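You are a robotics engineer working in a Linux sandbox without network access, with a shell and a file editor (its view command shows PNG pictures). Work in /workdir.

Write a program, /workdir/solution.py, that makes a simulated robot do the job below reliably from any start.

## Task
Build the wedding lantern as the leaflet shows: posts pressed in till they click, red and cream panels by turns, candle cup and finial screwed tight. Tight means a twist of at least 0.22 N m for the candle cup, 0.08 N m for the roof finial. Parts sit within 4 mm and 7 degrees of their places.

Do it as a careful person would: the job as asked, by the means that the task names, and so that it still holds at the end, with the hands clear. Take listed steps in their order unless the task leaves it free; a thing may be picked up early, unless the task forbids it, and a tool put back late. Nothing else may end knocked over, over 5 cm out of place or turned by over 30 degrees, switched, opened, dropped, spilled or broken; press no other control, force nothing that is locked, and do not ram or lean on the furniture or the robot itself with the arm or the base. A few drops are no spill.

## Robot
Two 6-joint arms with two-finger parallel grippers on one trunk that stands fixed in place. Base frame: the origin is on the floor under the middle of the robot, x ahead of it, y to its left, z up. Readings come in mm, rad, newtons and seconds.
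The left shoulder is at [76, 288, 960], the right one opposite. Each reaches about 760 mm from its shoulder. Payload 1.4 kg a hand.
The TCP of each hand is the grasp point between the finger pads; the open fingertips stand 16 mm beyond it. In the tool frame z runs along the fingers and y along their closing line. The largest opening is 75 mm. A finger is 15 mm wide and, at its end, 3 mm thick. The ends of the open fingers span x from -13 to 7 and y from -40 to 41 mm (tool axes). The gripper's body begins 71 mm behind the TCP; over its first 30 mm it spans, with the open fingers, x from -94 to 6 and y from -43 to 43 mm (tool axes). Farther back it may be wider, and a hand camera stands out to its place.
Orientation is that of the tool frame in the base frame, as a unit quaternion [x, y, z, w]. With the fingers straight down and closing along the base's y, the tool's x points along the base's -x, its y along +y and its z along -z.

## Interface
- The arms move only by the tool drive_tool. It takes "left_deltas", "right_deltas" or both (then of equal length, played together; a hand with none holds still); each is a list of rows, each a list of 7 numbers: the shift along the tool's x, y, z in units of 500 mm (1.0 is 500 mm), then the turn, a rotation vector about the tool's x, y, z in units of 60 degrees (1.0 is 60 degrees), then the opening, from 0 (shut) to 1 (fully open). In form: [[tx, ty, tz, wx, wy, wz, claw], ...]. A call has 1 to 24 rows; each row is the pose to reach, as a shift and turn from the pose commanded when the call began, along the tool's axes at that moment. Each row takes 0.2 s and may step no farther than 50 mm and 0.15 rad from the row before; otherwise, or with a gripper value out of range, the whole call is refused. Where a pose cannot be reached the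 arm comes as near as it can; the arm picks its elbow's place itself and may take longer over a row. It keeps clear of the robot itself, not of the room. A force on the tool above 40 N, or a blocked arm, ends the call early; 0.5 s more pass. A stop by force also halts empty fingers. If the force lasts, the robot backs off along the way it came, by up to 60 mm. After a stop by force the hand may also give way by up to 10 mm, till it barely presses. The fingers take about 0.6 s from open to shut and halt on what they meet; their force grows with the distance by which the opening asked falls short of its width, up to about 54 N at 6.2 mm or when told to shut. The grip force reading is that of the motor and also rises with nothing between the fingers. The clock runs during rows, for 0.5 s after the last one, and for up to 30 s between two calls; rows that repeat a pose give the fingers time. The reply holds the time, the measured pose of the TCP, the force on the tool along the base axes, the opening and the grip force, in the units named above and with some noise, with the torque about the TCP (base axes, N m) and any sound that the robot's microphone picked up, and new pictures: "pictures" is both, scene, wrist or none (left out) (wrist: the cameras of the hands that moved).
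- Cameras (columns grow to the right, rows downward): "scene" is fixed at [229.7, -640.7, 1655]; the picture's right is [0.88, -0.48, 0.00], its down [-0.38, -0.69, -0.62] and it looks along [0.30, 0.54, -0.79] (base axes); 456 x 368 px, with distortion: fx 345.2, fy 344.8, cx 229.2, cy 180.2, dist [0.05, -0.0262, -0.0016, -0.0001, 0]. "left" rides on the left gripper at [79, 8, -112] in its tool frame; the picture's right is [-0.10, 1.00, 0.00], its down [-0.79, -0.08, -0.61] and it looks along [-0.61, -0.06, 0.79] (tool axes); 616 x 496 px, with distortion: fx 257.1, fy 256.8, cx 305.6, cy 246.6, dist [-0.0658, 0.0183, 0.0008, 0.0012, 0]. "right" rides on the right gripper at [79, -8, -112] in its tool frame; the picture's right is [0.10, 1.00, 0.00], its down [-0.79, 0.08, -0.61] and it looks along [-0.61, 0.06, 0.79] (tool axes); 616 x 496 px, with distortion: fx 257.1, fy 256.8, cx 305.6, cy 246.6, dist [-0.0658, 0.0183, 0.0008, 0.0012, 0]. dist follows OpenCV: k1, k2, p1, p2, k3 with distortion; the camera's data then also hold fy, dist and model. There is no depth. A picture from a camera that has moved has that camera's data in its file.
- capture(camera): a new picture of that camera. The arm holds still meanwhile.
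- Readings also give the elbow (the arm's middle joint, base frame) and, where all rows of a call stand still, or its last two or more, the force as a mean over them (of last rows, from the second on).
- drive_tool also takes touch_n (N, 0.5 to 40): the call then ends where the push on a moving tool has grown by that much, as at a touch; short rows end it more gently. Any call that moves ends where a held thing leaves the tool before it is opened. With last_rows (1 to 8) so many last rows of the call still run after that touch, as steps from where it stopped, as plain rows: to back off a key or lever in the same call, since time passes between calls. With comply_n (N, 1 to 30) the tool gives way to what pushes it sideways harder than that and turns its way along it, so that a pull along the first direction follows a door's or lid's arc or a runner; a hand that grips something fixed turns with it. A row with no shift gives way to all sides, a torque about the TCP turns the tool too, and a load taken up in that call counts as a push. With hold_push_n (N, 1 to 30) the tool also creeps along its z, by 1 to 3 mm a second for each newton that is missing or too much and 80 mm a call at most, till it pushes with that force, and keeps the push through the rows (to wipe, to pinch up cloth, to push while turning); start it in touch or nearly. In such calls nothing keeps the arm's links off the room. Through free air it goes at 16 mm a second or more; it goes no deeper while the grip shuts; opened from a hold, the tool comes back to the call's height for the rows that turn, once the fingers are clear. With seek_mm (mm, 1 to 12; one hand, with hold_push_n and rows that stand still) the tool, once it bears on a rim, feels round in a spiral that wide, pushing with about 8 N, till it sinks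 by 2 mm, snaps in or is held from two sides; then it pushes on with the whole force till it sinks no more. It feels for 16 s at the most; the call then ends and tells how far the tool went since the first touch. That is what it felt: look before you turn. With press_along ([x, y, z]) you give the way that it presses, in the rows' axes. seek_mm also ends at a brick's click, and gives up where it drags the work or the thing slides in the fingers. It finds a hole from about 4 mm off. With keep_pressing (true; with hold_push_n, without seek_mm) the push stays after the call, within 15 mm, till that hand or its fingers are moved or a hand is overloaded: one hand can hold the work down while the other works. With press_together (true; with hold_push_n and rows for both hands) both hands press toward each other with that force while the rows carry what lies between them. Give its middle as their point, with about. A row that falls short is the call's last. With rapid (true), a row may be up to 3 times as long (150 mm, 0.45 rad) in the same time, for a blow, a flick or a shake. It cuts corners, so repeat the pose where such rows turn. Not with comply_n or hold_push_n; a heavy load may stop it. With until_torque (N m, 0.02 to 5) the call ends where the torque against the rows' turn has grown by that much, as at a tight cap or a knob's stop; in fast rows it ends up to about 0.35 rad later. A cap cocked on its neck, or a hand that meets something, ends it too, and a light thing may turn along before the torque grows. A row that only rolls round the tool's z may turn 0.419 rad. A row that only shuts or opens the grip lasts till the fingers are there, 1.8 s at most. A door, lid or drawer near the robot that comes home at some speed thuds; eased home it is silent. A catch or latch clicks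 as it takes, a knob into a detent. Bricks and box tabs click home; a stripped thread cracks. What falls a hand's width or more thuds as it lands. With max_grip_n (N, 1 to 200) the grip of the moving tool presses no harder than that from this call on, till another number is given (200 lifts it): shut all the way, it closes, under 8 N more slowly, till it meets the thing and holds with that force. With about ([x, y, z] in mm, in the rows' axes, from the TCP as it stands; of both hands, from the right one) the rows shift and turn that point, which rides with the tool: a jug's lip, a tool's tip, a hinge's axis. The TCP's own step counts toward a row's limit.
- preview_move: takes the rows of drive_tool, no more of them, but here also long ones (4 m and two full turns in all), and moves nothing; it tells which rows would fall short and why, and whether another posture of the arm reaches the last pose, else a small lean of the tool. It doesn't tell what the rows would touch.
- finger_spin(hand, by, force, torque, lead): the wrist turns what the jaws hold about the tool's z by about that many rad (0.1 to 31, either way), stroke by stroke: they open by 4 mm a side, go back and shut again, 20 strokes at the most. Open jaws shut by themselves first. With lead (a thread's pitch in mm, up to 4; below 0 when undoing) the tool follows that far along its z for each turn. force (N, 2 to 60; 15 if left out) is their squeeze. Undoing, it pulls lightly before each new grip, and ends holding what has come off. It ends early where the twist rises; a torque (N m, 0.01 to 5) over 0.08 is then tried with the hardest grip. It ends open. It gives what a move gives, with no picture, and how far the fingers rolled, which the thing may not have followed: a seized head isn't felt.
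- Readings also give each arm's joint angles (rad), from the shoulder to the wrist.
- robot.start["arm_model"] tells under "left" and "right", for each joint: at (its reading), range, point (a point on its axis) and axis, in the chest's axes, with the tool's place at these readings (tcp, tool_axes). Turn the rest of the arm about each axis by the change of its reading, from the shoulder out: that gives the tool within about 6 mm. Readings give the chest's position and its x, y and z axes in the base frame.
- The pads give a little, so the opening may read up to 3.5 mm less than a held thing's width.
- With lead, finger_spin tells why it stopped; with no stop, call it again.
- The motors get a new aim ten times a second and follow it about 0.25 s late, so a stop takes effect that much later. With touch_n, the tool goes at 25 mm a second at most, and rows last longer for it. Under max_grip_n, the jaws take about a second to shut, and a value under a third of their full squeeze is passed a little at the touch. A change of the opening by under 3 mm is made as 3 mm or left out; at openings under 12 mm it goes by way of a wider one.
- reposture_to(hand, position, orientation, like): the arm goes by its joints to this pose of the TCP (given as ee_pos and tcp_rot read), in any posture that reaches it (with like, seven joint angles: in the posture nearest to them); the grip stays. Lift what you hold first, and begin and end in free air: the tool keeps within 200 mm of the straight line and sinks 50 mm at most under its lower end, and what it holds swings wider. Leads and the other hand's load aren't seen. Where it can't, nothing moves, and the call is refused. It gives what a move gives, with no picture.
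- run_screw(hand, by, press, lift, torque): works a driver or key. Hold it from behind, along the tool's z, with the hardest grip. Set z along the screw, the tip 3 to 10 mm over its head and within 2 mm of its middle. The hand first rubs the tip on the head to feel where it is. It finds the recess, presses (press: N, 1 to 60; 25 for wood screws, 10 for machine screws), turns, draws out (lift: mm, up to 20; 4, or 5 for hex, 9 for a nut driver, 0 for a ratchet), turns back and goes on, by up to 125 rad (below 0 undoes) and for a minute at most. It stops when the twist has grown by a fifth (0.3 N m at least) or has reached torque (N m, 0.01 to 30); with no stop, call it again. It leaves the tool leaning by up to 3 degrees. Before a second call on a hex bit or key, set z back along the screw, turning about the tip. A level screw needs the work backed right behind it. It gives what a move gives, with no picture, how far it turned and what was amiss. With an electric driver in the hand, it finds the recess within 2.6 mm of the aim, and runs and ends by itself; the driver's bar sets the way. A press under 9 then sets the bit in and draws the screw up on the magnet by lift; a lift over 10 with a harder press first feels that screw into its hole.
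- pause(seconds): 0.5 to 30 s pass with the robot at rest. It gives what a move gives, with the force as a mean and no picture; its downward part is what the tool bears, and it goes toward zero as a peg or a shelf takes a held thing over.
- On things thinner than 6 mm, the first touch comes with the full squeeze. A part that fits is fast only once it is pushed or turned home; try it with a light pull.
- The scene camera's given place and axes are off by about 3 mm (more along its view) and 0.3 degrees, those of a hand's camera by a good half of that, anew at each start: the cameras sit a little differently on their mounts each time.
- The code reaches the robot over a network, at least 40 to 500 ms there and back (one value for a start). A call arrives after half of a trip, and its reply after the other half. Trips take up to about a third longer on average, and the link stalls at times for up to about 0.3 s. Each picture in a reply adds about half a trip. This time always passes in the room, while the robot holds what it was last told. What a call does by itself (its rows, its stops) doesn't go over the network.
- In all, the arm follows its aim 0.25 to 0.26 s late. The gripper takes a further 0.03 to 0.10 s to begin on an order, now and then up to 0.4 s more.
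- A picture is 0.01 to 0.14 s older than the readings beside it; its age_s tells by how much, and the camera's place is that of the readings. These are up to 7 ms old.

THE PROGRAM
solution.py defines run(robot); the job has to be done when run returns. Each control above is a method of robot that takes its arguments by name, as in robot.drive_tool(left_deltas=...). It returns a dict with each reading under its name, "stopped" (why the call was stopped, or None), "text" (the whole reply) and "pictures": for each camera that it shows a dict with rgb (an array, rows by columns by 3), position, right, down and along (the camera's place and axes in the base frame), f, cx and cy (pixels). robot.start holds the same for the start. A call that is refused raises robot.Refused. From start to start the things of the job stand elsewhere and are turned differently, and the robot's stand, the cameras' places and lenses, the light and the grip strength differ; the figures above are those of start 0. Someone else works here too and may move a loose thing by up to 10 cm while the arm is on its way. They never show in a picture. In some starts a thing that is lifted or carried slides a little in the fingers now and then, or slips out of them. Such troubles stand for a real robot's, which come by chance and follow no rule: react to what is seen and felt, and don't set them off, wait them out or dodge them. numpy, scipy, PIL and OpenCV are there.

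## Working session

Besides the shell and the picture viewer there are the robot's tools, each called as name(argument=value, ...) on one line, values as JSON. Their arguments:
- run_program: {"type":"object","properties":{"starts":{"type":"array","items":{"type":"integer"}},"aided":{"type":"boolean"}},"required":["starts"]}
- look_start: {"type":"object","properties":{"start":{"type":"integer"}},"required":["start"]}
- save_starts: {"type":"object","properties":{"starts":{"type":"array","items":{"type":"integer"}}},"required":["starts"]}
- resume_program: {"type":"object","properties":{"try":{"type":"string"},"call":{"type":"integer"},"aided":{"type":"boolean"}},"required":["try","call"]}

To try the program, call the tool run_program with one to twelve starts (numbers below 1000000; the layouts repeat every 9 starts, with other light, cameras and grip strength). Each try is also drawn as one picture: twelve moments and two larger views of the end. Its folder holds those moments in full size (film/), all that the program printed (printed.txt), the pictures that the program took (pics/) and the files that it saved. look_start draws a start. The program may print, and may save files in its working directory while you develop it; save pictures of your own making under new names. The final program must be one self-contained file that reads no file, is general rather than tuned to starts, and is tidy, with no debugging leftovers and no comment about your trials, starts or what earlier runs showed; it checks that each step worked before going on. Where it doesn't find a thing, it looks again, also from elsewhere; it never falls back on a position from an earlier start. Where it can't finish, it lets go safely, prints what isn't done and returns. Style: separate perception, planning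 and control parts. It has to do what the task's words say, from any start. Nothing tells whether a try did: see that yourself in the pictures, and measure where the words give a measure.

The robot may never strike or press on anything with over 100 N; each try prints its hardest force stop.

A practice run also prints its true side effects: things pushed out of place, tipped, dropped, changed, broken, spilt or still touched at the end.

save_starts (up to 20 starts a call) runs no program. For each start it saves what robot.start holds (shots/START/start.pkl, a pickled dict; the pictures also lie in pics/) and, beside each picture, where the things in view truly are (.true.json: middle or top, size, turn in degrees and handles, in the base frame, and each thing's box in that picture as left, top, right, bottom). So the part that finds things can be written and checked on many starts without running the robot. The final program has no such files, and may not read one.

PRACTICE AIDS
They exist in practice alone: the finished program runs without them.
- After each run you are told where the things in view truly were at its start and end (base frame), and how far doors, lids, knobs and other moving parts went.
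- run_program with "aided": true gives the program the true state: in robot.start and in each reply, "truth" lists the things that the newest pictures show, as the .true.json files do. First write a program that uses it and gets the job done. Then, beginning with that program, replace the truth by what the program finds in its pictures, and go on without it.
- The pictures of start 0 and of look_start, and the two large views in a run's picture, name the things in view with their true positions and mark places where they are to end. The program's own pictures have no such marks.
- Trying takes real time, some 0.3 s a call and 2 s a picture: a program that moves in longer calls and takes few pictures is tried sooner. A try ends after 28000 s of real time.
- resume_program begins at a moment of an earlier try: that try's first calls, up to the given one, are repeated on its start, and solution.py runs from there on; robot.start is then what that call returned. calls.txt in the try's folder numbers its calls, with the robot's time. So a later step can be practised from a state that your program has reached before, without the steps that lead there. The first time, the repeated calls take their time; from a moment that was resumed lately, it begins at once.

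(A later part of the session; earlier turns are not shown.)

```bash
cd /workdir; cat src/d_vision.py
```

```text
# ======================================================================================
# Perception: pictures
# ======================================================================================

# Brightness, red over green and green over blue, as logarithms against the table's colour:
# their means, then their spreads.
COLOURS = {
    "table": ((-0.08, 0.0, 0.0), (0.22, 0.04, 0.04)),
    "grey": ((-0.85, 0.17, 0.14), (0.25, 0.045, 0.045)),
    "dark wood": ((-0.90, 0.44, 0.18), (0.32, 0.085, 0.06)),
    "light wood": ((-0.25, 0.36, 0.45), (0.30, 0.06, 0.08)),
    "brass": ((-0.45, 0.42, 1.05), (0.40, 0.11, 0.25)),
    "red": ((-0.70, 1.00, 0.24), (0.35, 0.20, 0.14)),
    "white": ((-0.10, 0.23, 0.27), (0.25, 0.05, 0.05)),
}
PANEL_PROUD = 4.0       # a panel that shows higher than this is not in its slot


class View:
    """A picture with the belief about the camera that took it."""

    def __init__(self, world, name, picture):
        self.world, self.name, self.camera = world, name, world.cameras[name]
        self.rgb = np.asarray(picture["rgb"], np.float32)
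        self.focal = np.array([picture["f"], picture.get("fy", picture["f"])])
        self.centre = np.array([picture["cx"], picture["cy"]])
        self.distortion = np.array(picture.get("dist", np.zeros(5)), float)
        self.smooth = cv2.GaussianBlur(self.rgb, (0, 0), 0.7)
        self.linear = cv2.GaussianBlur((self.rgb / 255) ** 2.2, (0, 0), 0.7)

    def pixels(self, points):
        """Where points of the room fall in the picture; far outside it if behind the camera."""
        local = apply(inverse(self.camera.pose), points)
        depth = np.maximum(local[..., 2], 1e-3)
        x, y = np.clip(local[..., 0] / depth, -3, 3), np.clip(local[..., 1] / depth, -3, 3)
        k1, k2, p1, p2, _ = self.distortion
        square = np.minimum(x * x + y * y, 3)
        gain = 1 + k1 * square + k2 * square ** 2
        bent = np.stack([x * gain + 2 * p1 * x * y + p2 * (square + 2 * x * x),
                         y * gain + p1 * (square + 2 * y * y) + 2 * p2 * x * y], -1)
        return np.where(local[..., 2:] > 20, bent * self.focal + self.centre, -1e3)

    def inside(self, pixels, border=5):
        return ((pixels > border) & (pixels < np.array(self.rgb.shape[1::-1]) - 1 - border)).all(-1)

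    def scale(self, place):
        """Pixels per millimetre at a place."""
        return self.focal[0] / np.linalg.norm(place - self.camera.place)

    def unhidden(self, points, owner=None, ignored=()):
        """Which points lie in the picture and behind neither the robot nor a known part."""
        eye, seen = self.camera.place, self.inside(self.pixels(points))
        screens = [(thing.shape, thing.pose, (-0.15, 0.3) if thing is owner else (0.7, 2.5))
                   for thing in self.world.things if (thing.found or thing is owner) and thing not in ignored]
        for side, arm in self.world.arms.items():
            own = side == self.name
            screens += [(shape, where, (1.0 if own else 4.0, 2.5)) for shape, where in arm.bodies()[:1 if own else None]]
        for shape, where, slack in screens:
            if seen.any():
                back = inverse(where)
                seen[seen] = ~shape.hides(apply(back, eye), apply(back, points[seen]), *slack)
        return seen

    def edge_maps(self):
        """For twelve directions, how clear an edge with that normal each pixel shows."""
        blurred = cv2.GaussianBlur(self.smooth, (0, 0), 0.8)
        gx, gy = cv2.Sobel(blurred, -1, 1, 0, scale=1 / 8), cv2.Sobel(blurred, -1, 0, 1, scale=1 / 8)
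        xx, xy, yy = (gx * gx).sum(2), (gx * gy).sum(2), (gy * gy).sum(2)
        maps = []
        for angle in np.arange(12) * np.pi / 12:
            cos, sin = np.float32(np.cos(angle)), np.float32(np.sin(angle))
            along = np.maximum(xx * cos * cos + 2 * xy * cos * sin + yy * sin * sin, 0)
            clear = np.maximum(np.sqrt(along) - 1.5 * np.sqrt(np.maximum(xx + yy - along, 0)), 0)
            maps.append(cv2.GaussianBlur(clear / (clear + 4), (0, 0), 1.0))
        return np.pad(np.array(maps)[:, 1:-1, 1:-1], ((0, 0), (1, 1), (1, 1)), constant_values=0.15)

    def support(self, pixels, bins):
        """How many clear edges of these directions the picture has, for each set of pixels."""
        _, height, width = self.edge_maps.shape
        column = np.clip(pixels[..., 0] + 0.5, 0, width - 1).astype(np.int32)
        row = np.clip(pixels[..., 1] + 0.5, 0, height - 1).astype(np.int32)
        return self.edge_maps.ravel()[(bins * height + row) * width + column].sum(-1)

    def tones(self):
        """Each pixel's colour against that of the table, which is the commonest blue in view."""
        red, green, blue = np.moveaxis(np.log(self.smooth + 6), 2, 0)
        tones = np.stack([(red + green + blue) / 3, red - green, green - blue], -1)
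        bluish = tones[(tones[..., 1] < -0.1) & (tones[..., 2] < -0.1) & (tones[..., 0] > 3.8)]
        return tones - (np.median(bluish, axis=0) if len(bluish) > 500 else np.array([4.95, -0.24, -0.22]))

    def colour_maps(self):
        """For each colour, how well each pixel shows it, from 0 to 1."""
        return {name: 1 / (1 + ((((self.tones - mean) / size) ** 2).sum(-1) / 8) ** 2)
                for name, (mean, size) in COLOURS.items()}

    def colour_at(self, colour, points):
        pixels = self.pixels(points)
        inside = self.inside(pixels, 0)
        column, row = np.moveaxis(np.where(inside[..., None], np.round(pixels), 0).astype(int), -1, 0)
        return np.where(inside, self.colour_maps[colour][row, column], 0.3)

    def edges_near(self, pixels, normals, dark, reach):
        """The offsets and strengths of the three clearest edges across each of these pixels."""
        steps = np.arange(-reach - 1, reach + 1.01, 0.5)
        tangents = np.c_[-normals[:, 1], normals[:, 0]]
        grid = ((pixels + np.multiply.outer([-1, 0, 1], tangents))[:, :, None]
                + steps[:, None] * normals[:, None]).astype(np.float32).reshape(-1, len(steps), 2)

        def slopes(image):
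            profile = cv2.remap(image, grid, None, cv2.INTER_CUBIC, borderMode=cv2.BORDER_REPLICATE)
            profile = profile.reshape(3, len(pixels), len(steps), 3).mean(0)
            return profile[:, 2:] - profile[:, :-2]

        slope = slopes(self.smooth)
        contrast, light = np.linalg.norm(slope, axis=2), np.linalg.norm(slopes(self.linear), axis=2)
        before, at, after = light[:, :-2], light[:, 1:-1], light[:, 2:]
        peaks = (at >= after) & (at > before) & (dark[:, None] * slope.sum(2)[:, 1:-1] <= 0)
        strengths = peaks * contrast[:, 1:-1]
        offsets = steps[2:-2] + 0.25 * (before - after) / np.minimum(before - 2 * at + after, -1e-9)
        best = np.argsort(-strengths, axis=1)[:, :3]
        return np.take_along_axis(offsets * peaks, best, 1), np.take_along_axis(strengths, best, 1)


class Outline:
    """The visible edge points of a thing in a view, and the picture's edges near them."""

    def __init__(self, view, thing):
        self.view, self.thing = view, thing
        rows = thing.shape.outline(apply(inverse(thing.pose), view.camera.place))
        rows = rows[view.unhidden(apply(thing.pose, rows[:, :3]), thing)]
        self.points, self.ways, self.dark, self.faint = rows[:, :3], rows[:, 3:6], rows[:, 6], rows[:, 7] > 0
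        self.aim()

    def __len__(self):
        return len(self.points)

    def project(self, change=np.eye(4)):
        return self.view.pixels(apply(self.thing.pose @ change, self.points))

    def aim(self):
        """Takes the pixels, normals and pixel motions per twist at the believed pose."""
        self.pixels = self.project()
        tangents = unit(self.view.pixels(apply(self.thing.pose, self.points + 0.3 * self.ways)) - self.pixels)
        self.normals = np.c_[tangents[:, 1], -tangents[:, 0]]
        changes = [pose(turn(axis * 1e-3)) for axis in np.eye(3)] + [level(*axis * 1e-3) for axis in np.eye(3)]
        self.motion = np.stack([(self.project(change) - self.pixels) * 1e3 for change in changes], -1)
        self.jacobian = np.einsum("ki,kij->kj", self.normals, self.motion)

    def bins(self):
        return np.round(np.arctan2(self.normals[:, 1], self.normals[:, 0]) * 12 / np.pi).astype(int) % 12

    def support(self, pixels):
        return self.view.support(pixels, self.bins())

    def search(self, reach):
        self.aim()
        self.offsets, self.strengths = self.view.edges_near(self.pixels, self.normals, self.dark, reach)

    def misses(self):
        return self.offsets - ((self.project() - self.pixels) * self.normals).sum(1)[:, None]

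    def equations(self, tolerance):
        """The normal equations for the thing's twist; edges beyond the tolerance hardly count."""
        misses = self.misses()
        weights = (np.minimum(self.strengths / 12, 1) ** 2) / (1 + (misses / tolerance) ** 2) ** 2
        best = weights.argmax(1)[:, None]
        miss, weight = np.take_along_axis(misses, best, 1)[:, 0], np.take_along_axis(weights, best, 1)[:, 0]
        weighted = self.jacobian.T * weight / 0.45 ** 2
        swelling = (self.jacobian[:, 3:] * self.points) @ self.thing.shape.thin
        weighted -= np.outer(weighted @ swelling, swelling * weight) / (swelling ** 2 @ weight + 30)
        return weighted @ self.jacobian, weighted @ miss

    def agreement(self):
        """The share of the edge points that the picture bears out."""
        met = ((np.abs(self.misses()) < 0.9) & (self.strengths > 3.5)).any(1)
        return met.sum() / max((met | ~self.faint).sum(), 1)


class EdgeFit:
    """An iterated Kalman update from outlines, which can be kept or undone."""

    MODEL_NOISE = np.square(spread(0.12, 0.12, 0.12, 0.15))

    def __init__(self, belief):
        self.belief, self.prior, self.step, self.last = belief, belief.means(), np.zeros(len(belief.covariance)), None

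    def improve(self, outlines, tolerances):
        link = np.vstack([outline.thing.twist_against(outline.view.camera) for outline in outlines])
        noise = np.diag(np.tile(self.MODEL_NOISE, len(outlines)))
        for tolerance in tolerances:
            matrices, vectors = zip(*(outline.equations(tolerance) for outline in outlines))
            self.last = link, block_diag(*matrices), noise
            self.step = self.belief.gain(*self.last) @ (np.concatenate(vectors) + self.last[1] @ link @ self.step)
            self.belief.restore(self.prior)
            self.belief.shift(self.step)

    def keep(self):
        self.belief.sharpen(*self.last)

    def undo(self):
        self.belief.restore(self.prior)


def colour_share(view, thing, instead=None):
    """How well the picture shows a thing's own colours, or another one instead, where it is believed."""
    shares = []
    for colour, points in thing.shape.spots:
        if colour != "table":
            points = apply(thing.pose, points)
            shares += list(view.colour_at(instead or colour, points[view.unhidden(points, ignored=[thing])]))
    return np.mean(shares) if shares else 0.0


def match_coarsely(outlines):
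    """Takes as edges the outlines' best match when moved as one, by sampling what the belief allows."""
    view, first = outlines[0].view, outlines[0].thing
    link = first.twist_against(view.camera)
    variances, root = np.linalg.eigh(link @ first.belief.covariance @ link.T)
    root *= np.sqrt(np.abs(variances))
    motions = [outline.motion @ adjoint(inverse(outline.thing.pose) @ first.pose) @ root for outline in outlines]
    every = sum(map(len, outlines)) // 250 + 1
    motion = np.vstack(motions)[::every].astype(np.float32)
    pixels = np.vstack([outline.pixels for outline in outlines])[::every].astype(np.float32)
    bins = np.concatenate([outline.bins() for outline in outlines])[::every]
    _, sizes, ways = np.linalg.svd(motion.reshape(-1, 6) / np.sqrt(len(motion)), full_matrices=False)
    if np.linalg.norm(sizes) < 1:
        return False
    random = np.random.default_rng(0)
    count = int(np.clip(40 * np.prod(np.maximum(sizes, 1)), 1500, 30000))
    samples = np.r_[np.zeros((1, 6)), random.normal(size=(count, 6)) * np.where(sizes > 1, 1.5, 0.5)]
    for scatter in (1.6, 0.8, 0.4, 0):
        moves = ((samples @ ways).astype(np.float32) @ motion.reshape(-1, 6).T).reshape(len(samples), -1, 2)
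        scores = view.support(pixels + moves, bins) * (1 - 0.008 * (samples ** 2).sum(1))
        best = samples[np.argsort(-scores)[:40]]
        samples = np.r_[best, np.repeat(best, 25, 0) + random.normal(size=(1000, 6)) * scatter / np.maximum(sizes, 1.5)]
    for outline, own in zip(outlines, motions):
        outline.offsets = (own @ (best[0] @ ways) * outline.normals).sum(1)[:, None]
        outline.strengths = np.full_like(outline.offsets, 3.0)
    return True


def fit_edges(view, things):
    """Moves the belief to where the outlines best meet the picture's edges; gives the fit, the outlines and a score."""
    def visible():
        outlines = [Outline(view, thing) for thing in things]
        outlines = [outline for outline in outlines if len(outline) >= 10]
        return outlines if sum(map(len, outlines)) >= 14 else []

    fit, outlines = EdgeFit(view.world.belief), visible()
    if outlines and match_coarsely(outlines):
        fit.improve(outlines, (1e3, 1e3))
        outlines = visible()
    if not outlines:
        return fit, [], 0.0
    for reach, tolerances in ((4, (3, 2, 1.5)), (3, (1.5, 1, 0.8)), (2, (0.8,))):
        for outline in outlines:
            outline.search(reach)
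        fit.improve(outlines, tolerances)
    return fit, outlines, np.average([outline.agreement() for outline in outlines], weights=list(map(len, outlines)))


def track(view, things):
    """Fits things that stand on one another: True for the seen, False for the missed, None for the hidden."""
    belief, arm = view.world.belief, view.camera.parent
    fit, outlines, score = fit_edges(view, things)
    if arm and sum(map(len, outlines)) > 100 and score < 0.72 and not things[0].root.parent:
        fitted, covariance = belief.means(), belief.covariance.copy()
        fit.undo()
        arm.allow_for_contact()
        wider = fit_edges(view, things)
        if wider[2] > max(score + 0.1, 0.72):
            fit, outlines, score = wider
        else:
            belief.restore(fitted)
            belief.covariance = covariance
    seen = dict.fromkeys(things)
    for outline in outlines:
        seen[outline.thing] = bool(outline.agreement() >= 0.5 and colour_share(view, outline.thing, "table") < 0.4)
    good = [outline for outline in outlines if seen[outline.thing]]
    if sum(map(len, good)) <= sum(map(len, outlines)) / 2:
        fit.undo()
        return {thing: verdict and False for thing, verdict in seen.items()}
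    fit.improve(good, (0.7,))
    fit.keep()
    return seen


def best_match(views, thing, poses, costs):
    """Of many poses near the believed one, that which the pictures bear out best for its cost."""
    support, count = 0.0, 10
    for outline in (Outline(view, thing) for view in views):
        if len(outline):
            points = outline.points @ poses[:, :3, :3].transpose(0, 2, 1) + poses[:, None, :3, 3]
            support, count = support + outline.support(outline.view.pixels(points)), count + len(outline)
    return poses[np.argmax(support / count - costs)]


def follow_slip(views, thing):
    """Finds a held thing in the pictures, where it may have swung or slid between the pads."""
    allow_for_slip(thing)
    with thing.belief.on_trial():
        fits = [fit_edges(view, [thing])[1:] for view in views]
    if any(outlines and score < 0.8 for outlines, score in fits):
        print("     slip?", [(round(score, 2), sum(map(len, outlines))) for outlines, score in fits], rel(thing.mean))
        pads = thing.parent.pose @ level(*PAD)
        held = inverse(pads) @ thing.pose
        step = 0.8 / np.linalg.norm(apply(held, thing.shape.cloud), axis=1).max()
        swings = np.arange(-round(0.4 / step), round(0.4 / step) + 1) * step
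        slides = box(range(-6, 7, 2), [0], range(-16, 7))
        poses = np.repeat([pads @ pose(turn(Y * swing)) @ held for swing in swings], len(slides), 0)
        poses[:, :3, 3] += np.tile(slides @ [np.cross(pads[:3, 1], Z), pads[:3, 1], Z], (len(swings), 1))
        costs = np.add.outer((swings / 0.25) ** 2, (slides[:, 0] / 3) ** 2 + (slides[:, 2] / 10) ** 2).ravel() / 70
        thing.mean = inverse(thing.parent.pose) @ best_match(views, thing, poses, costs)
        thing.loosen(np.array([0.2 * DEG, 1.5 * step, 0.2 * DEG, 1.2, 0.1, 1.0]), inverse(thing.mean) @ level(*PAD))
    return any([track(view, [thing])[thing] for view in views])


def follow_lean(views, panel):
    """Finds how a panel leans in its slot, and tells how much higher than believed it stands."""
    changes = box(np.arange(-4, 4.1, 0.5) * DEG, (-1, 0, 1), np.arange(-1, 16, 0.5))
    poses = np.array([panel.pose @ pose(turn(Y * lean), (0, aside, up)) for lean, aside, up in changes])
    change = inverse(panel.pose) @ best_match(views, panel, poses, 0.03 * (changes[:, 2] > 2) + np.abs(changes[:, 0]) / 10)
    panel.mean = panel.mean @ pose(change[:3, :3], change[:3, 3] * (change[2, 3] > PANEL_PROUD))
    return change[2, 3]


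def observe(view, first=(), skipped=()):
    """Updates the belief from all that a view shows, and tells for each thing whether it was seen."""
    world, groups, seen = view.world, {}, {}
    things = [thing for thing in world.known()
              if thing not in skipped and (view.name == "scene" or view.scale(thing.root.place) > 0.55)]
    things.sort(key=lambda thing: (thing not in first, -thing.root.shape.radius * view.scale(thing.root.place)))
    for thing in things:
        if not (thing is world.foot and world.deck.parent is thing):
            groups.setdefault(thing.root, []).append(thing)
    for group in groups.values():
        seen.update(track(view, group))
    return seen


def candidates(view, thing, around, reach):
    """The upright poses on the table at which a view best shows a thing's colours and edges."""
    shape = thing.shape
    step = np.clip(shape.radius / 10, 3, 9)
    xs, ys = (np.arange(around[axis] - reach[axis], around[axis] + reach[axis], step) for axis in (0, 1))
    places = np.stack(np.meshgrid(xs, ys, [TABLE_Z], indexing="ij"), -1).reshape(-1, 3)
    free = view.inside(view.pixels(places + shape.middle), 0)
    for other in view.world.known():
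        if not other.rides_on(thing) and other.parent is None:
            local = apply(inverse(other.pose), places + Z * 3)
            for planes in other.shape.solids:
                free &= (local @ planes[:, :3].T + planes[:, 3]).max(1) > 6
    scores, yaws = np.zeros(len(places)), np.zeros(len(places))
    for yaw in np.arange(0, shape.period, 5 * DEG) if shape.period > np.pi else [0.0]:
        own, table = [], []
        for colour, points in shape.spots:
            shares = view.colour_at(colour, places[free, None] + apply(level(yaw=yaw), points))
            (table if colour == "table" else own).append(shares)
        score = np.zeros(len(places))
        score[free] = np.hstack(own).mean(1) * (0.4 + 0.6 * np.hstack(table).mean(1))
        yaws, scores = np.where(score > scores, yaw, yaws), np.maximum(score, scores)
    results = []
    while len(results) < 3 and scores.max() > 0.25:
        best = scores.argmax()
        results.append((scores[best], level(*places[best], yaws[best])))
        scores[np.linalg.norm(places - places[best], axis=1) < shape.radius] = 0
    return results


def detect(view, thing, around=(620, 0), reach=(300, 620)):
    """Looks for a thing that stands somewhere on the table, and takes it into the belief."""
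    before = thing.belief.means(), thing.belief.covariance.copy(), thing.parent
    for _, guess in candidates(view, thing, around, reach):
        thing.put(None, guess, spread(0.1, 3 if thing.shape.period else 0, 8, 0.2))
        if 0 < thing.shape.period < np.pi:
            thing.mean = max((guess @ level(yaw=yaw) for yaw in np.arange(0, thing.shape.period, 4 * DEG)),
                             key=lambda turned: edge_support(view, thing, turned))
        camera = adjoint(inverse(guess)) @ view.camera.twist()
        thing.belief.covariance = carry_along(thing, camera, view.camera.place)
        if track(view, [thing])[thing] and colour_share(view, thing) > 0.65:
            for rider in view.world.load_of(thing):
                rider.found = True
            return True
        thing.belief.restore(before[0])
        thing.belief.covariance, thing.parent = before[1].copy(), before[2]
    return False


def carry_along(thing, camera_twist, eye):
    """The covariance in which a thing placed by one view slides on the table as that view errs."""
    ray = apply(inverse(thing.pose), eye)
    change = np.eye(len(thing.belief.covariance))
    change[thing.slots[3:5]] += camera_twist[3:5] - np.outer(ray[:2] / ray[2], camera_twist[5])
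    return change @ thing.belief.covariance @ change.T


def edge_support(view, thing, where):
    """How well the picture's edges match the thing near a pose, allowing for a small shift."""
    thing.mean = where
    outline = Outline(view, thing)
    if not len(outline):
        return 0.0
    shifts = box(range(-4, 5), range(-4, 5), [0])[:, None, :2] * max(1.0, 2 * view.scale(thing.place))
    return outline.support(outline.pixels + shifts).max() / len(outline)


class Table:
    """The table top as the scene camera shows it."""

    def __init__(self, view):
        xs, ys = np.arange(250, 1000, 5), np.arange(-700, 700, 5)
        places = box(xs, ys, [TABLE_Z])
        bare = (view.colour_at("table", places) > 0.5).reshape(len(xs), len(ys)).astype(np.uint8)
        _, labels, stats, _ = cv2.connectedComponentsWithStats(cv2.morphologyEx(bare, cv2.MORPH_OPEN, np.ones((3, 3))))
        self.edges = ConvexHull(places[(labels == 1 + stats[1:, cv2.CC_STAT_AREA].argmax()).ravel(), :2]).equations
        self.places = places[self.margin(places) > 20]

    def margin(self, places):
        """How far places lie inside the table's edge."""
        return -(places[..., :2] @ self.edges[:, :2].T + self.edges[:, 2]).max(-1)
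```

```bash
cd /workdir; cat src/e_planning.py
```

```text
# ======================================================================================
# Planning
# ======================================================================================

class Stuck(Exception):
    """A step can't be done as things stand."""


def grip_pose(place, heading, pitch):
    return hand_pose(place, heading, pitch) @ level(*-PAD)


def round_grips(height, period=0.0, pitches=range(5, 80, 5)):
    """Grips on an upright cylinder as (penalty, tool poses that the thing's symmetry makes alike)."""
    step = period or 10 * DEG
    return [(pitch / 40, [grip_pose(Z * height, first + heading, pitch * DEG)
                          for heading in np.arange(0, 2 * np.pi - 1e-6, step)])
            for pitch in pitches for first in np.arange(0, step - 1e-6, 10 * DEG)]


def panel_grips():
    groups = []
    for pitch, ahead, depth in itertools.product(range(-30, 50, 5), (0, 5, 10), (8, 14)):
        grip = grip_pose((0, ahead, PANEL_TOP - depth), np.pi / 2, pitch * DEG)
        groups.append((abs(pitch - 15) / 60 + ahead / 30 + (14 - depth) / 30, [grip, level(yaw=np.pi) @ grip]))
    return groups


def crown_grips():
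    groups = []
    for pitch, way in itertools.product(range(10, 70, 5), (-1, 1)):
        grip = grip_pose((52, 0, 11), way * np.pi / 2, pitch * DEG)
        groups.append((pitch / 40, [level(yaw=(index + 0.5) * np.pi / 3) @ grip for index in range(6)]))
    return groups


def alike(shape, where):
    """The poses that the symmetry of a shape makes the same."""
    return [where @ level(yaw=yaw) for yaw in np.arange(0, 2 * np.pi - 1e-6, shape.period or 10 * DEG)]


def nearest_alike(shape, yaw, keyed=True):
    """The turn nearest to a given one at which a shape looks as it does unturned; any turn if it isn't keyed."""
    return yaw - wrap(yaw, shape.period) if shape.period and keyed else yaw


def nearest_seat(thing, goal):
    """The pose just like a goal that is nearest to the thing's present turn."""
    return goal @ level(yaw=nearest_alike(thing.shape, yaw_of(inverse(goal) @ thing.pose)))


def tool_for(thing, goal):
    """The tool pose that brings a held thing to a goal."""
    return nearest_seat(thing, goal) @ inverse(thing.mean)


def stand(side, azimuth, out, up, pitch):
    """A tool pose that faces away from the shoulder; the angles are given in degrees."""
    place = SHOULDER[side] * [1, 1, 0] + turn(Z * azimuth * DEG) @ [out, 0, up]
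    return hand_pose(place, azimuth * DEG, pitch * DEG)


def rest_pose(side):
    return stand(side, -10 * MIRROR[side], 300, 1000, 10)


def overlook(side, place):
    """A tool pose from which the hand's camera looks down at a place from nearby."""
    return stand(side, bearing(side, place) / DEG, reach(side, place) - 75, place[2] + 95, 10)


OUTLOOKS = [(side, stand(side, *where)) for side, *where in (
    ("left", -25, 400, 1000, 15), ("right", 25, 400, 1000, 15), ("right", 30, 470, 940, 25), ("left", -35, 470, 940, 25),
    ("left", 5, 430, 980, 20), ("right", -10, 430, 980, 20), ("right", 45, 400, 960, 10), ("left", -50, 400, 960, 10))]


@dataclasses.dataclass
class Handling:
    """How a part is held and put in."""

    grips: list
    width: float                # of the part between the pads
    depth: float                # how far over its seat it first meets the lantern
    play: np.ndarray            # how exactly it lies in its seat
    keyed: bool = True          # whether its seat sets its turn
    lift: float = 20.0          # how far it is raised straight out of where it waits
    slack: float = 0.8          # how near it has to be lined up
    rest: float = 2.0           # how far over its seat it may come to rest before it is pressed or screwed
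    squeeze: float = 200.0
    spare: float = 16.0         # how much wider than the part the fingers open
    outside: float = 0.0        # how far outside its seat it is brought first
    watched: bool = False       # whether it takes the other hand's camera to see it go in
    torque: float = 0.0         # to which it is tightened, in N m

    @property
    def opening(self):
        return self.width + self.spare

    @property
    def height(self):
        """Where the pads hold it."""
        return apply(self.grips[0][1][0], PAD)[2]

    def mouth(self, seat):
        """Points round where the part goes in."""
        return apply(seat, ring(7, self.depth + 1, 8))


DECK = Handling(round_grips(DECK_TOP + 11, np.pi / 3), 32.4, STUD_TOP - FOOT_TOP, spread(0.2, 1, 0.4, 0.3),
                keyed=False, slack=1.0, spare=20)
CUP = Handling(round_grips(21), 40, 8, spread(0.7, 0, 0.4, 0.7), rest=6.5, torque=0.33)
CANDLE = Handling(round_grips(29), 31, CUP_TOP - CUP_FLOOR, spread(0.3, 0, 0.4, 0.4), slack=0.6, rest=3, squeeze=20)
POST = Handling(round_grips(96), 12.8, POST_FOOT, spread(0.2, 0, 0.15, 0.3), lift=22, rest=9.7, spare=18)
PANEL = Handling(panel_grips(), 5, SLOT_DEPTH, np.array([0.2 * DEG, 1.0 * DEG, 0.4 * DEG, 0.2, 0.4, 0.2]),
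                 lift=30, slack=0.5, rest=3.5, outside=18, watched=True)
CROWN = Handling(crown_grips(), 24.2, POST_TOP - POST_SHOULDER, spread(0.2, 0.5, 0.5, 0.5), rest=3)
ROOF = Handling(round_grips(48, np.pi / 3, range(5, 90, 5)), 26, CROWN_TOP - ROOF_SEAT, spread(0.3, 1.5, 1, 0.5),
                rest=3, spare=20, watched=True)
FINIAL = Handling(round_grips(11.5), 24, ROOF_STUD_TOP - ROOF_HUB_TOP, spread(0.7, 0, 0.4, 0.7),
                  slack=0.6, rest=7, torque=0.17)


class Room:
    """What one arm, with all it carries, has to keep clear of."""

    def __init__(self, world, side, ignored=(), with_other_arm=True):
        self.arm, self.eye = world.arms[side], world.cameras[side].mean[:3, 3]
        carried = world.load_of(self.arm)
        self.load = [(thing.shape, inverse(self.arm.pose) @ thing.pose) for thing in carried if thing not in ignored]
        self.obstacles = []
        for thing in world.known():
            if thing not in carried and thing not in ignored:
                self.add(thing.shape, thing.pose)
        for other in world.arms.values():
            for shape, where in other.bodies() if with_other_arm and other is not self.arm else ():
                self.add(shape, where, 15.0)

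    def add(self, shape, where, berth=0.0):
        self.obstacles.append((shape, inverse(where), apply(where, shape.cloud), apply(where, shape.middle), berth))

    def gap(self, bodies, limit):
        """The least distance of these bodies from the obstacles and the table, up to a limit."""
        least = limit
        for shape, where in bodies:
            middle, cloud, back = apply(where, shape.middle), apply(where, shape.cloud), inverse(where)
            least = min(least, cloud[:, 2].min() - TABLE_Z)
            for other, other_back, other_cloud, other_middle, berth in self.obstacles:
                if math.dist(middle, other_middle) < shape.radius + other.radius + least + berth and least > -5:
                    least = min(other.distance(apply(other_back, cloud), least + berth),
                                shape.distance(apply(back, other_cloud), least + berth)) - berth
        return least

    def clearance(self, angles, width, limit=20.0, loaded=True):
        bodies = self.arm.bodies(angles, width)
        load = [(shape, bodies[0][1] @ held) for shape, held in self.load if loaded]
        return min(self.gap(bodies[:1] + load, limit), self.gap(bodies[1:], limit + 6) - 6)

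    def strain(self, tool, rise):
        """How awkward a tool pose and the one a rise above it are for the joints."""
        low, high = self.arm.angles_for(tool), self.arm.angles_for(shifted(tool, Z * rise))
        margin = min(joint_margin(low), joint_margin(high))
        if margin < 0.05:
            return np.inf
        return 6 * max(0.3 - margin, 0) + 2 * max(1.05 - high[2], 0) + 0.15 * low[5] ** 2 + 0.3 * (low[4] - np.pi / 2) ** 2

    def screened(self, tool, points):
        """The share of these points that the hand's camera can't see from a tool pose."""
        hidden = np.zeros(len(points), bool)
        for shape, back, *_ in self.obstacles:
            hidden |= shape.hides(apply(back @ tool, self.eye), apply(back, points), 2.0, 12.0)
        return hidden.mean()

    def best_pose(self, tools, width, rise, watched=None):
        """The easiest of these tool poses that is free and shows the watched points, as (cost, pose)."""
        best = np.inf, None
        for cost, index in sorted((self.strain(tool, rise), index) for index, tool in enumerate(tools)):
            if cost >= best[0]:
                break
            gap = min(self.clearance(self.arm.angles_for(shifted(tools[index], Z * up)), width, 8.0, loaded=False)
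                      for up in (0, rise / 2))
            cost += (8 - gap) ** 2 / 40
            if watched is not None:
                cost += 2 * self.screened(shifted(tools[index], Z * rise / 2), watched)
            if gap > 1 and cost < best[0]:
                best = cost, tools[index]
        return best

    def plain_view(self, tool, points):
        """A free pose near a tool pose at which these points, which ride on the tool, show against the table."""
        best = np.inf, tool
        for away, heading in [(0, 0), *itertools.product((20, 40, 60, 85), np.arange(12) * np.pi / 6)]:
            moved = shifted(tool, turn(Z * heading) @ X * away)
            eye, angles = apply(moved, self.eye), self.arm.angles_for(moved)
            rays = apply(moved, points) - eye
            cost = away + 200 * self.screened(moved, eye + rays * (TABLE_Z - eye[2]) / np.minimum(rays[:, 2:], -1))
            if cost < best[0] and joint_margin(angles) > 0.08 and self.clearance(angles, self.arm.width) > 9:
                best = cost, moved
        return best[1]

    def route(self, goal, width):
        """A free way to a posture, as a list of joint angles with straight lines between them."""
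        ends = [self.arm.angles, goal]
        if joint_margin(ends[1]) < 0:
            raise Stuck("a place is out of reach")
        if self.shortest_way(ends, width, 12.0):
            return ends
        nodes = ends + self.via_points([self.arm.pose, self.arm.bodies(goal)[0][1]])
        for berth in (12.0, 7.0, 3.5):
            way = self.shortest_way(nodes, width, berth)
            if way:
                return way
        raise Stuck("there is no free way for the arm")

    def shortest_way(self, nodes, width, berth):
        """A way from the first node to the second that keeps a berth, or less of it near its ends."""
        end_gaps = np.array([self.clearance(angles, width, berth) for angles in nodes[:2]])
        end_gaps = np.minimum(0.7 * end_gaps, end_gaps - 0.7)
        places = np.array([tool_pose(self.arm.side, angles)[:3, 3] for angles in nodes])
        turns = np.linalg.norm(np.array(nodes)[:, None] - nodes, axis=2)
        lengths = np.linalg.norm(places[:, None] - places, axis=2) + 100 * turns + 30

        def is_free(first, second):
            count = int(lengths[first, second] / 14) + 2
            for share in sorted(np.linspace(0, 1, count), key=lambda share: abs(share - 0.5)):
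                angles = nodes[first] + share * (nodes[second] - nodes[first])
                away = np.linalg.norm(tool_pose(self.arm.side, angles)[:3, 3] - places[:2], axis=1)
                if self.clearance(angles, width, berth + 1) < min(berth, (end_gaps + away * berth / 90).min()):
                    return False
            return True

        checked = set()
        while True:
            distances, before = dijkstra(lengths, indices=0, return_predecessors=True)
            if np.isinf(distances[1]):
                return None
            way = [1]
            while way[0] != 0:
                way.insert(0, before[way[0]])
            for leg in zip(way, way[1:]):
                if leg not in checked and not is_free(*leg):
                    lengths[leg] = lengths[leg[::-1]] = np.inf
                    break
                checked.add(leg)
            else:
                return [nodes[index] for index in way]

    def via_points(self, tools):
        """Postures above and short of these tool poses, pitched up as far as the reach asks."""
        nodes = []
        for tool, up, back in itertools.product(tools, (0, 30, 70, 120, 170), (0, 50, 120)):
            inward = -turn(Z * bearing(self.arm.side, tool[:3, 3])) @ X
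            for pitch in np.arange(0, 60, 8) * DEG if up or back else ():
                lifted = pose(turn(np.cross(Z, inward) * pitch) @ tool[:3, :3], tool[:3, 3] + Z * up + inward * back)
                angles = self.arm.angles_for(lifted)
                if joint_margin(angles) > 0.06:
                    nodes += [angles] if self.clearance(angles, self.arm.width) > 6 else []
                    break
        return nodes


def plan_transfer(world, thing, how, goal, sides=SIDES):
    """The arm and the grip, in the thing's frame, that best take it to a pose or one just like it."""
    best = np.inf, None, None
    for side in sides:
        room = Room(world, side, world.load_of(thing), with_other_arm=False)
        for penalty, group in sorted(how.grips, key=lambda grip: grip[0]):
            if penalty >= best[0]:
                break
            cost = penalty + room.best_pose([goal @ grip for grip in group], how.opening, 20, how.mouth(goal))[0]
            if cost < best[0]:
                taking, tool = room.best_pose([thing.pose @ grip for grip in group], how.opening, 30)
                if cost + taking < best[0]:
                    best = cost + taking, side, inverse(thing.pose) @ tool
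    return best[1:]


def plan_watch(world, side, thing, goal):
    """A free tool pose from which a hand's camera sees the other hand put a thing in, from the side."""
    room, worker = Room(world, side), thing.parent
    for shape, where in worker.bodies(worker.angles_for(goal @ inverse(thing.mean))):
        room.add(shape, where, 15.0)
    points = np.vstack([apply(where, thing.shape.cloud[::5]) for where in (goal, thing.pose)])
    middle, other_way = points.mean(0), unit((thing.place - world.cameras[worker.side].place)[:2])
    sight, best = turn(-Y * 17 * DEG) @ Z, (np.inf, None)
    for turned, pitch, away in itertools.product(range(-80, 81, 20), (15, 30, 45, 60), (230, 280, 330)):
        heading = bearing(side, middle) + turned * DEG
        tool = hand_pose((0, 0, 0), heading, pitch * DEG)
        tool[:3, 3] = middle - apply(tool, room.eye + away * sight)
        cost = room.strain(tool, 0) + away / 200 + 1.5 * (other_way @ [np.cos(heading), np.sin(heading)]) ** 2
        if cost < best[0]:
            cost += 4 * room.screened(tool, points)
        if cost < best[0] and room.clearance(room.arm.angles_for(tool), room.arm.width, 25) > 20:
            best = cost, tool
    return best[1]


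def plan_stroke(world, side, thing, height, width):
    """The longest clockwise row of grips round a screwed part, in the room, as (heading, pitch) pairs."""
    room, best = Room(world, side, [thing], with_other_arm=False), (0, [])
    place = thing.place + Z * height
    for pitch in np.arange(10, 65, 5) * DEG:
        run = []
        for heading in bearing(side, place) + np.arange(45, -46, -5) * DEG:
            angles = room.arm.angles_for(grip_pose(place, heading, pitch))
            run = run + [(heading, pitch)] if joint_margin(angles) > 0.12 and room.clearance(angles, width, 8.0) > 4 else []
            best = max(best, (len(run) - pitch / (8 * DEG), run))
    if len(best[1]) < 4:
        raise Stuck(f"there is no room to turn the {thing.name}")
    return best[1]


def gaps(places, things):
    """How far places on the table are from the nearest of these things, as seen from above."""
    result = np.full(len(places), 500.0)
    for thing in things:
        edges = ConvexHull(apply(thing.pose, thing.shape.cloud)[:, :2]).equations
        result = np.minimum(result, (places[:, :2] @ edges[:, :2].T + edges[:, 2]).max(1))
    return result


def reach(side, places):
    return np.linalg.norm((places - SHOULDER[side])[..., :2], axis=-1)


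def lack(amount, wanted):
    return np.maximum(wanted - amount, 0) ** 2


def plan_site(world, table):
    """Where the lantern has to stand for the right hand to reach all its slots, and the left its top."""
    places = table.places
    costs = (lack(-reach("right", places), -472) / 100
             + lack(-reach("left", places), -590) / 1500 + lack(table.margin(places), 78) / 40
             + lack(gaps(places, [world.rack]), 125) / 300 + np.linalg.norm(places - world.foot.place, axis=1) / 150)
    return places[costs.argmin()]


def corner_yaw(site):
    """The deck's turn at which a corner points at the right shoulder."""
    return bearing("right", site)


def distance_from_way(places, start, end):
    along = np.clip((places - start) @ (end - start) / max(math.dist(start, end) ** 2, 1), 0, 1)
    return np.linalg.norm(places - start - np.multiply.outer(along, end - start), axis=-1)


def in_the_way(thing, start, site):
    """Whether a thing stands too near the lantern's way to its site."""
    size = thing.shape.radius
    return distance_from_way(thing.place, start, site) < size + 75 or math.dist(thing.place, site) < size + 100


def plan_spots(world, table, thing, side, site):
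    """Free places on the table, the best first, where a thing can wait for an arm."""
    places, size = table.places, thing.shape.radius
    others = [other for other in world.known() if other is not thing and other.parent is None]
    costs = (reach(side, places) / 100 + np.linalg.norm(places - thing.place, axis=1) / 300
             + lack(table.margin(places), size + 45) / 60 + lack(gaps(places, others), size + 50) / 200
             + lack(gaps(places, [world.rack]), size + 110) / 1000
             + lack(np.linalg.norm(places - site, axis=1), size + 150) / 400
             + lack(distance_from_way(places, world.foot.place, site), size + 100) / 20)
    spots = []
    while len(spots) < 8:
        spots.append(places[costs.argmin()])
        costs[np.linalg.norm(places - spots[-1], axis=1) < 40] = np.inf
    return spots
```

```bash
cd /workdir; cat src/f_control.py
```

```text
# ======================================================================================
# Control
# ======================================================================================

class Halted(Stuck):
    """The robot ended a move early."""


class Hand:
    """Moves one arm to true poses."""

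    def __init__(self, robot, world, side):
        self.robot, self.world, self.side, self.arm = robot, world, side, world.arms[side]
        self.aim = self.arm.reading         # the pose last commanded, in the readings' terms
        self.trim = np.eye(4)               # how far the command has to lie beyond the wanted reading
        self.aim_is_sure = False
        self.opening, self.squeeze = self.arm.width, 200.0
        self.reply, self.said = robot.start, ""

    def call(self, control, **arguments):
        self.reply = control(**arguments)
        self.said += self.reply["text"]
        self.world.read(self.reply)
        return self.reply

    def drive(self, aims, **options):
        """Plays commanded poses as rows."""
        rows = []
        for aim in aims:
            last = rows[-1] if rows else self.aim
            step = inverse(last) @ aim
            count = int(max(np.linalg.norm(step[:3, 3]) / 45, np.linalg.norm(turn_vector(step)) / 0.14)) + 1
            rows += [between(last, aim, (index + 1) / count) for index in range(count)]
        for first in range(0, len(rows), 24):
            steps = [inverse(self.aim) @ row for row in rows[first:first + 24]]
            deltas = [[*map(float, step[:3, 3] / 500), *map(float, turn_vector(step) / (60 * DEG)),
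                       float(np.clip(self.opening / FULL_OPENING, 0, 1))] for step in steps]
            self.call(self.robot.drive_tool, **{f"{self.side}_deltas": deltas}, **options)
            self.aim = rows[first:first + 24][-1]
            if self.reply["stopped"] or "out of reach" in self.reply["text"]:
                self.aim, self.trim, self.aim_is_sure = self.arm.reading, np.eye(4), False
                raise Halted(self.reply["stopped"] or "the arm fell short")

    def regain_aim(self):
        """Commands the present pose outright, since rows only add to a command that a stop has changed."""
        if not self.aim_is_sure:
            self.aim, self.trim, self.aim_is_sure = self.arm.reading, np.eye(4), True
            self.call(self.robot.reposture_to, hand=self.side, position=self.aim[:3, 3].tolist(),
                      orientation=Rotation.from_matrix(self.aim[:3, :3]).as_quat().tolist(),
                      like=list(self.reply[f"{self.side}_joint angles"]))

    def reading_for(self, target):
        angles = self.arm.angles_for(target)
        if joint_margin(angles) < -0.02:
            raise Stuck("a place is out of reach")
        return tool_pose(self.side, angles)

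    def slide(self, target, step=12.0, **options):
        """Goes straight to a true pose."""
        goal = self.reading_for(target) @ self.trim
        way = inverse(self.aim) @ goal
        count = int(max(np.linalg.norm(way[:3, 3]), 250 * np.linalg.norm(turn_vector(way))) / step) + 1
        self.drive([between(self.aim, goal, (index + 1) / count) for index in range(count)], **options)

    def travel(self, target, step=30.0, opening=None):
        """Goes to a true pose round all that is in the way; the fingers change their opening in free air."""
        self.regain_aim()
        room = Room(self.world, self.side)
        if opening is not None and abs(opening - self.opening) > 3:
            widths = np.linspace(self.opening, opening, 4)
            if any(room.clearance(self.arm.angles, width) < 6 for width in widths):
                for angles in room.via_points([self.arm.pose]):
                    if all(room.clearance(angles, width) > 10 for width in widths):
                        self.follow(room.route(angles, self.arm.width), step)
                        break
            self.set_opening(opening)
        self.follow(room.route(self.arm.angles_for(target), self.arm.width), step)
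        self.learn_lag()

    def follow(self, way, step):
        """Plays a list of joint angles, easing in and out of each leg."""
        self.trim, aims = np.eye(4), []
        for start, end in zip(way, way[1:]):
            leg = inverse(tool_pose(self.side, start)) @ tool_pose(self.side, end)
            length = max(np.linalg.norm(leg[:3, 3]), 250 * np.linalg.norm(turn_vector(leg)))
            shares = np.linspace(0, np.pi, int(1.4 * length / step) + 3)[1:]
            aims += [tool_pose(self.side, start + (end - start) * (1 - np.cos(share)) / 2) for share in shares]
        self.drive(aims)

    def leant(self, target, point):
        """The target, leant a little about a point on the tool if that spares the first joint a move."""
        wrist, pivot = apply(target, -TCP_FROM_WRIST), apply(target, point)
        across = turn(Z * bearing(self.side, wrist)) @ Y
        lever = wrist - pivot
        angle = (apply(self.arm.pose, -TCP_FROM_WRIST) - wrist) @ across / np.linalg.norm(np.cross(lever, across))
        if abs(angle) > 0.9 * DEG:
            return target
        return level(*pivot) @ pose(turn(unit(np.cross(lever, across)) * angle)) @ level(*-pivot) @ target

    def learn_lag(self):
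        """Averages how far the tool rests off its command; it hunts round that place."""
        self.trim = between(self.trim, inverse(self.arm.reading) @ self.aim, 0.3)

    def miss(self, target, point):
        """How far the command would have to move a point on the tool to reach a true pose; height counts less."""
        aim = self.reading_for(target) @ self.trim
        turned = np.linalg.norm(turn_vector(inverse(aim) @ self.aim))
        return max(np.linalg.norm((apply(aim, point) - apply(self.aim, point)) * [1, 1, 0.3]), turned / DEG * 0.7)

    def settle(self, target, point=np.zeros(3)):
        """Makes a small, exact move in free air."""
        self.slide(self.leant(target, point), 4)
        self.learn_lag()

    def press(self, target, force, point):
        """Goes to a true pose while it pushes down at a point of the room with a growing force, and lets up."""
        start, end = self.aim, self.reading_for(target) @ self.trim
        shares = np.linspace(0, 1, int(force / 4) + 3)
        loads = [pushing(self.side, between(start, end, share), -Z * force * share, point) for share in shares]
        try:
            self.drive(loads[1:] + loads[-1:] * 2)
            self.drive([pushing(self.side, end, -Z * force * share, point) for share in shares[-2::-1]])
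        except Halted:
            self.drive([end])

    def haul(self, target):
        """Slides a heavy thing that the fingers hold to a true pose, pulling and taking some of its weight."""
        start = self.arm.pose
        way = (target - start)[:3, 3]
        readings = [self.reading_for(between(start, target, share))
                    for share in np.linspace(0, 1, int(np.linalg.norm(way) / 6) + 4)]
        self.drive([pushing(self.side, reading, 6 * unit(way) + 6 * Z, reading[:3, 3]) for reading in readings])
        self.drive([between(self.aim, readings[-1], share) for share in (0.5, 1)])
        self.trim = np.eye(4)

    def sweep(self, targets):
        """Goes through a row of true poses that lie close together."""
        self.drive([self.reading_for(target) @ self.trim for target in targets])

    def wind(self, targets, torque):
        """Turns something clockwise pose by pose, and tells whether it came to resist with a torque."""
        for target in targets:
            self.sweep([target])
            print("      twist %.2f" % self.twist(), self.reply[f"{self.side}_moment"], self.force())
            if self.twist() > torque + 0.08:
                return True
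        return False

    def twist(self):
        """The torque about the upright with which the hand turns something clockwise."""
        lag = turn_vector(self.arm.reading @ inverse(self.aim))[2]
        return (0.8 * STIFFNESS[5] * lag + self.reply[f"{self.side}_moment"][2]) / 2

    def set_opening(self, opening, squeeze=200.0):
        self.opening, self.squeeze = opening, squeeze
        self.drive([self.aim], max_grip_n=squeeze)
        return self.arm.width

    def load(self):
        """The thing that the fingers are believed to hold, if any."""
        return next((thing for thing in self.world.things if thing.parent is self.arm), None)

    def force(self):
        return np.array(self.reply[f"{self.side}_wrist_force"])

    def view(self, camera=None):
        """A new picture of this hand's camera or of the scene, with the arm at rest."""
        self.drive([self.aim], pictures="scene" if camera else "wrist")
        return View(self.world, camera or self.side, self.reply["pictures"][camera or self.side])

    def look(self, *first):
        """Which things a new picture shows where they are believed to be."""
        return observe(self.view(), first)
```

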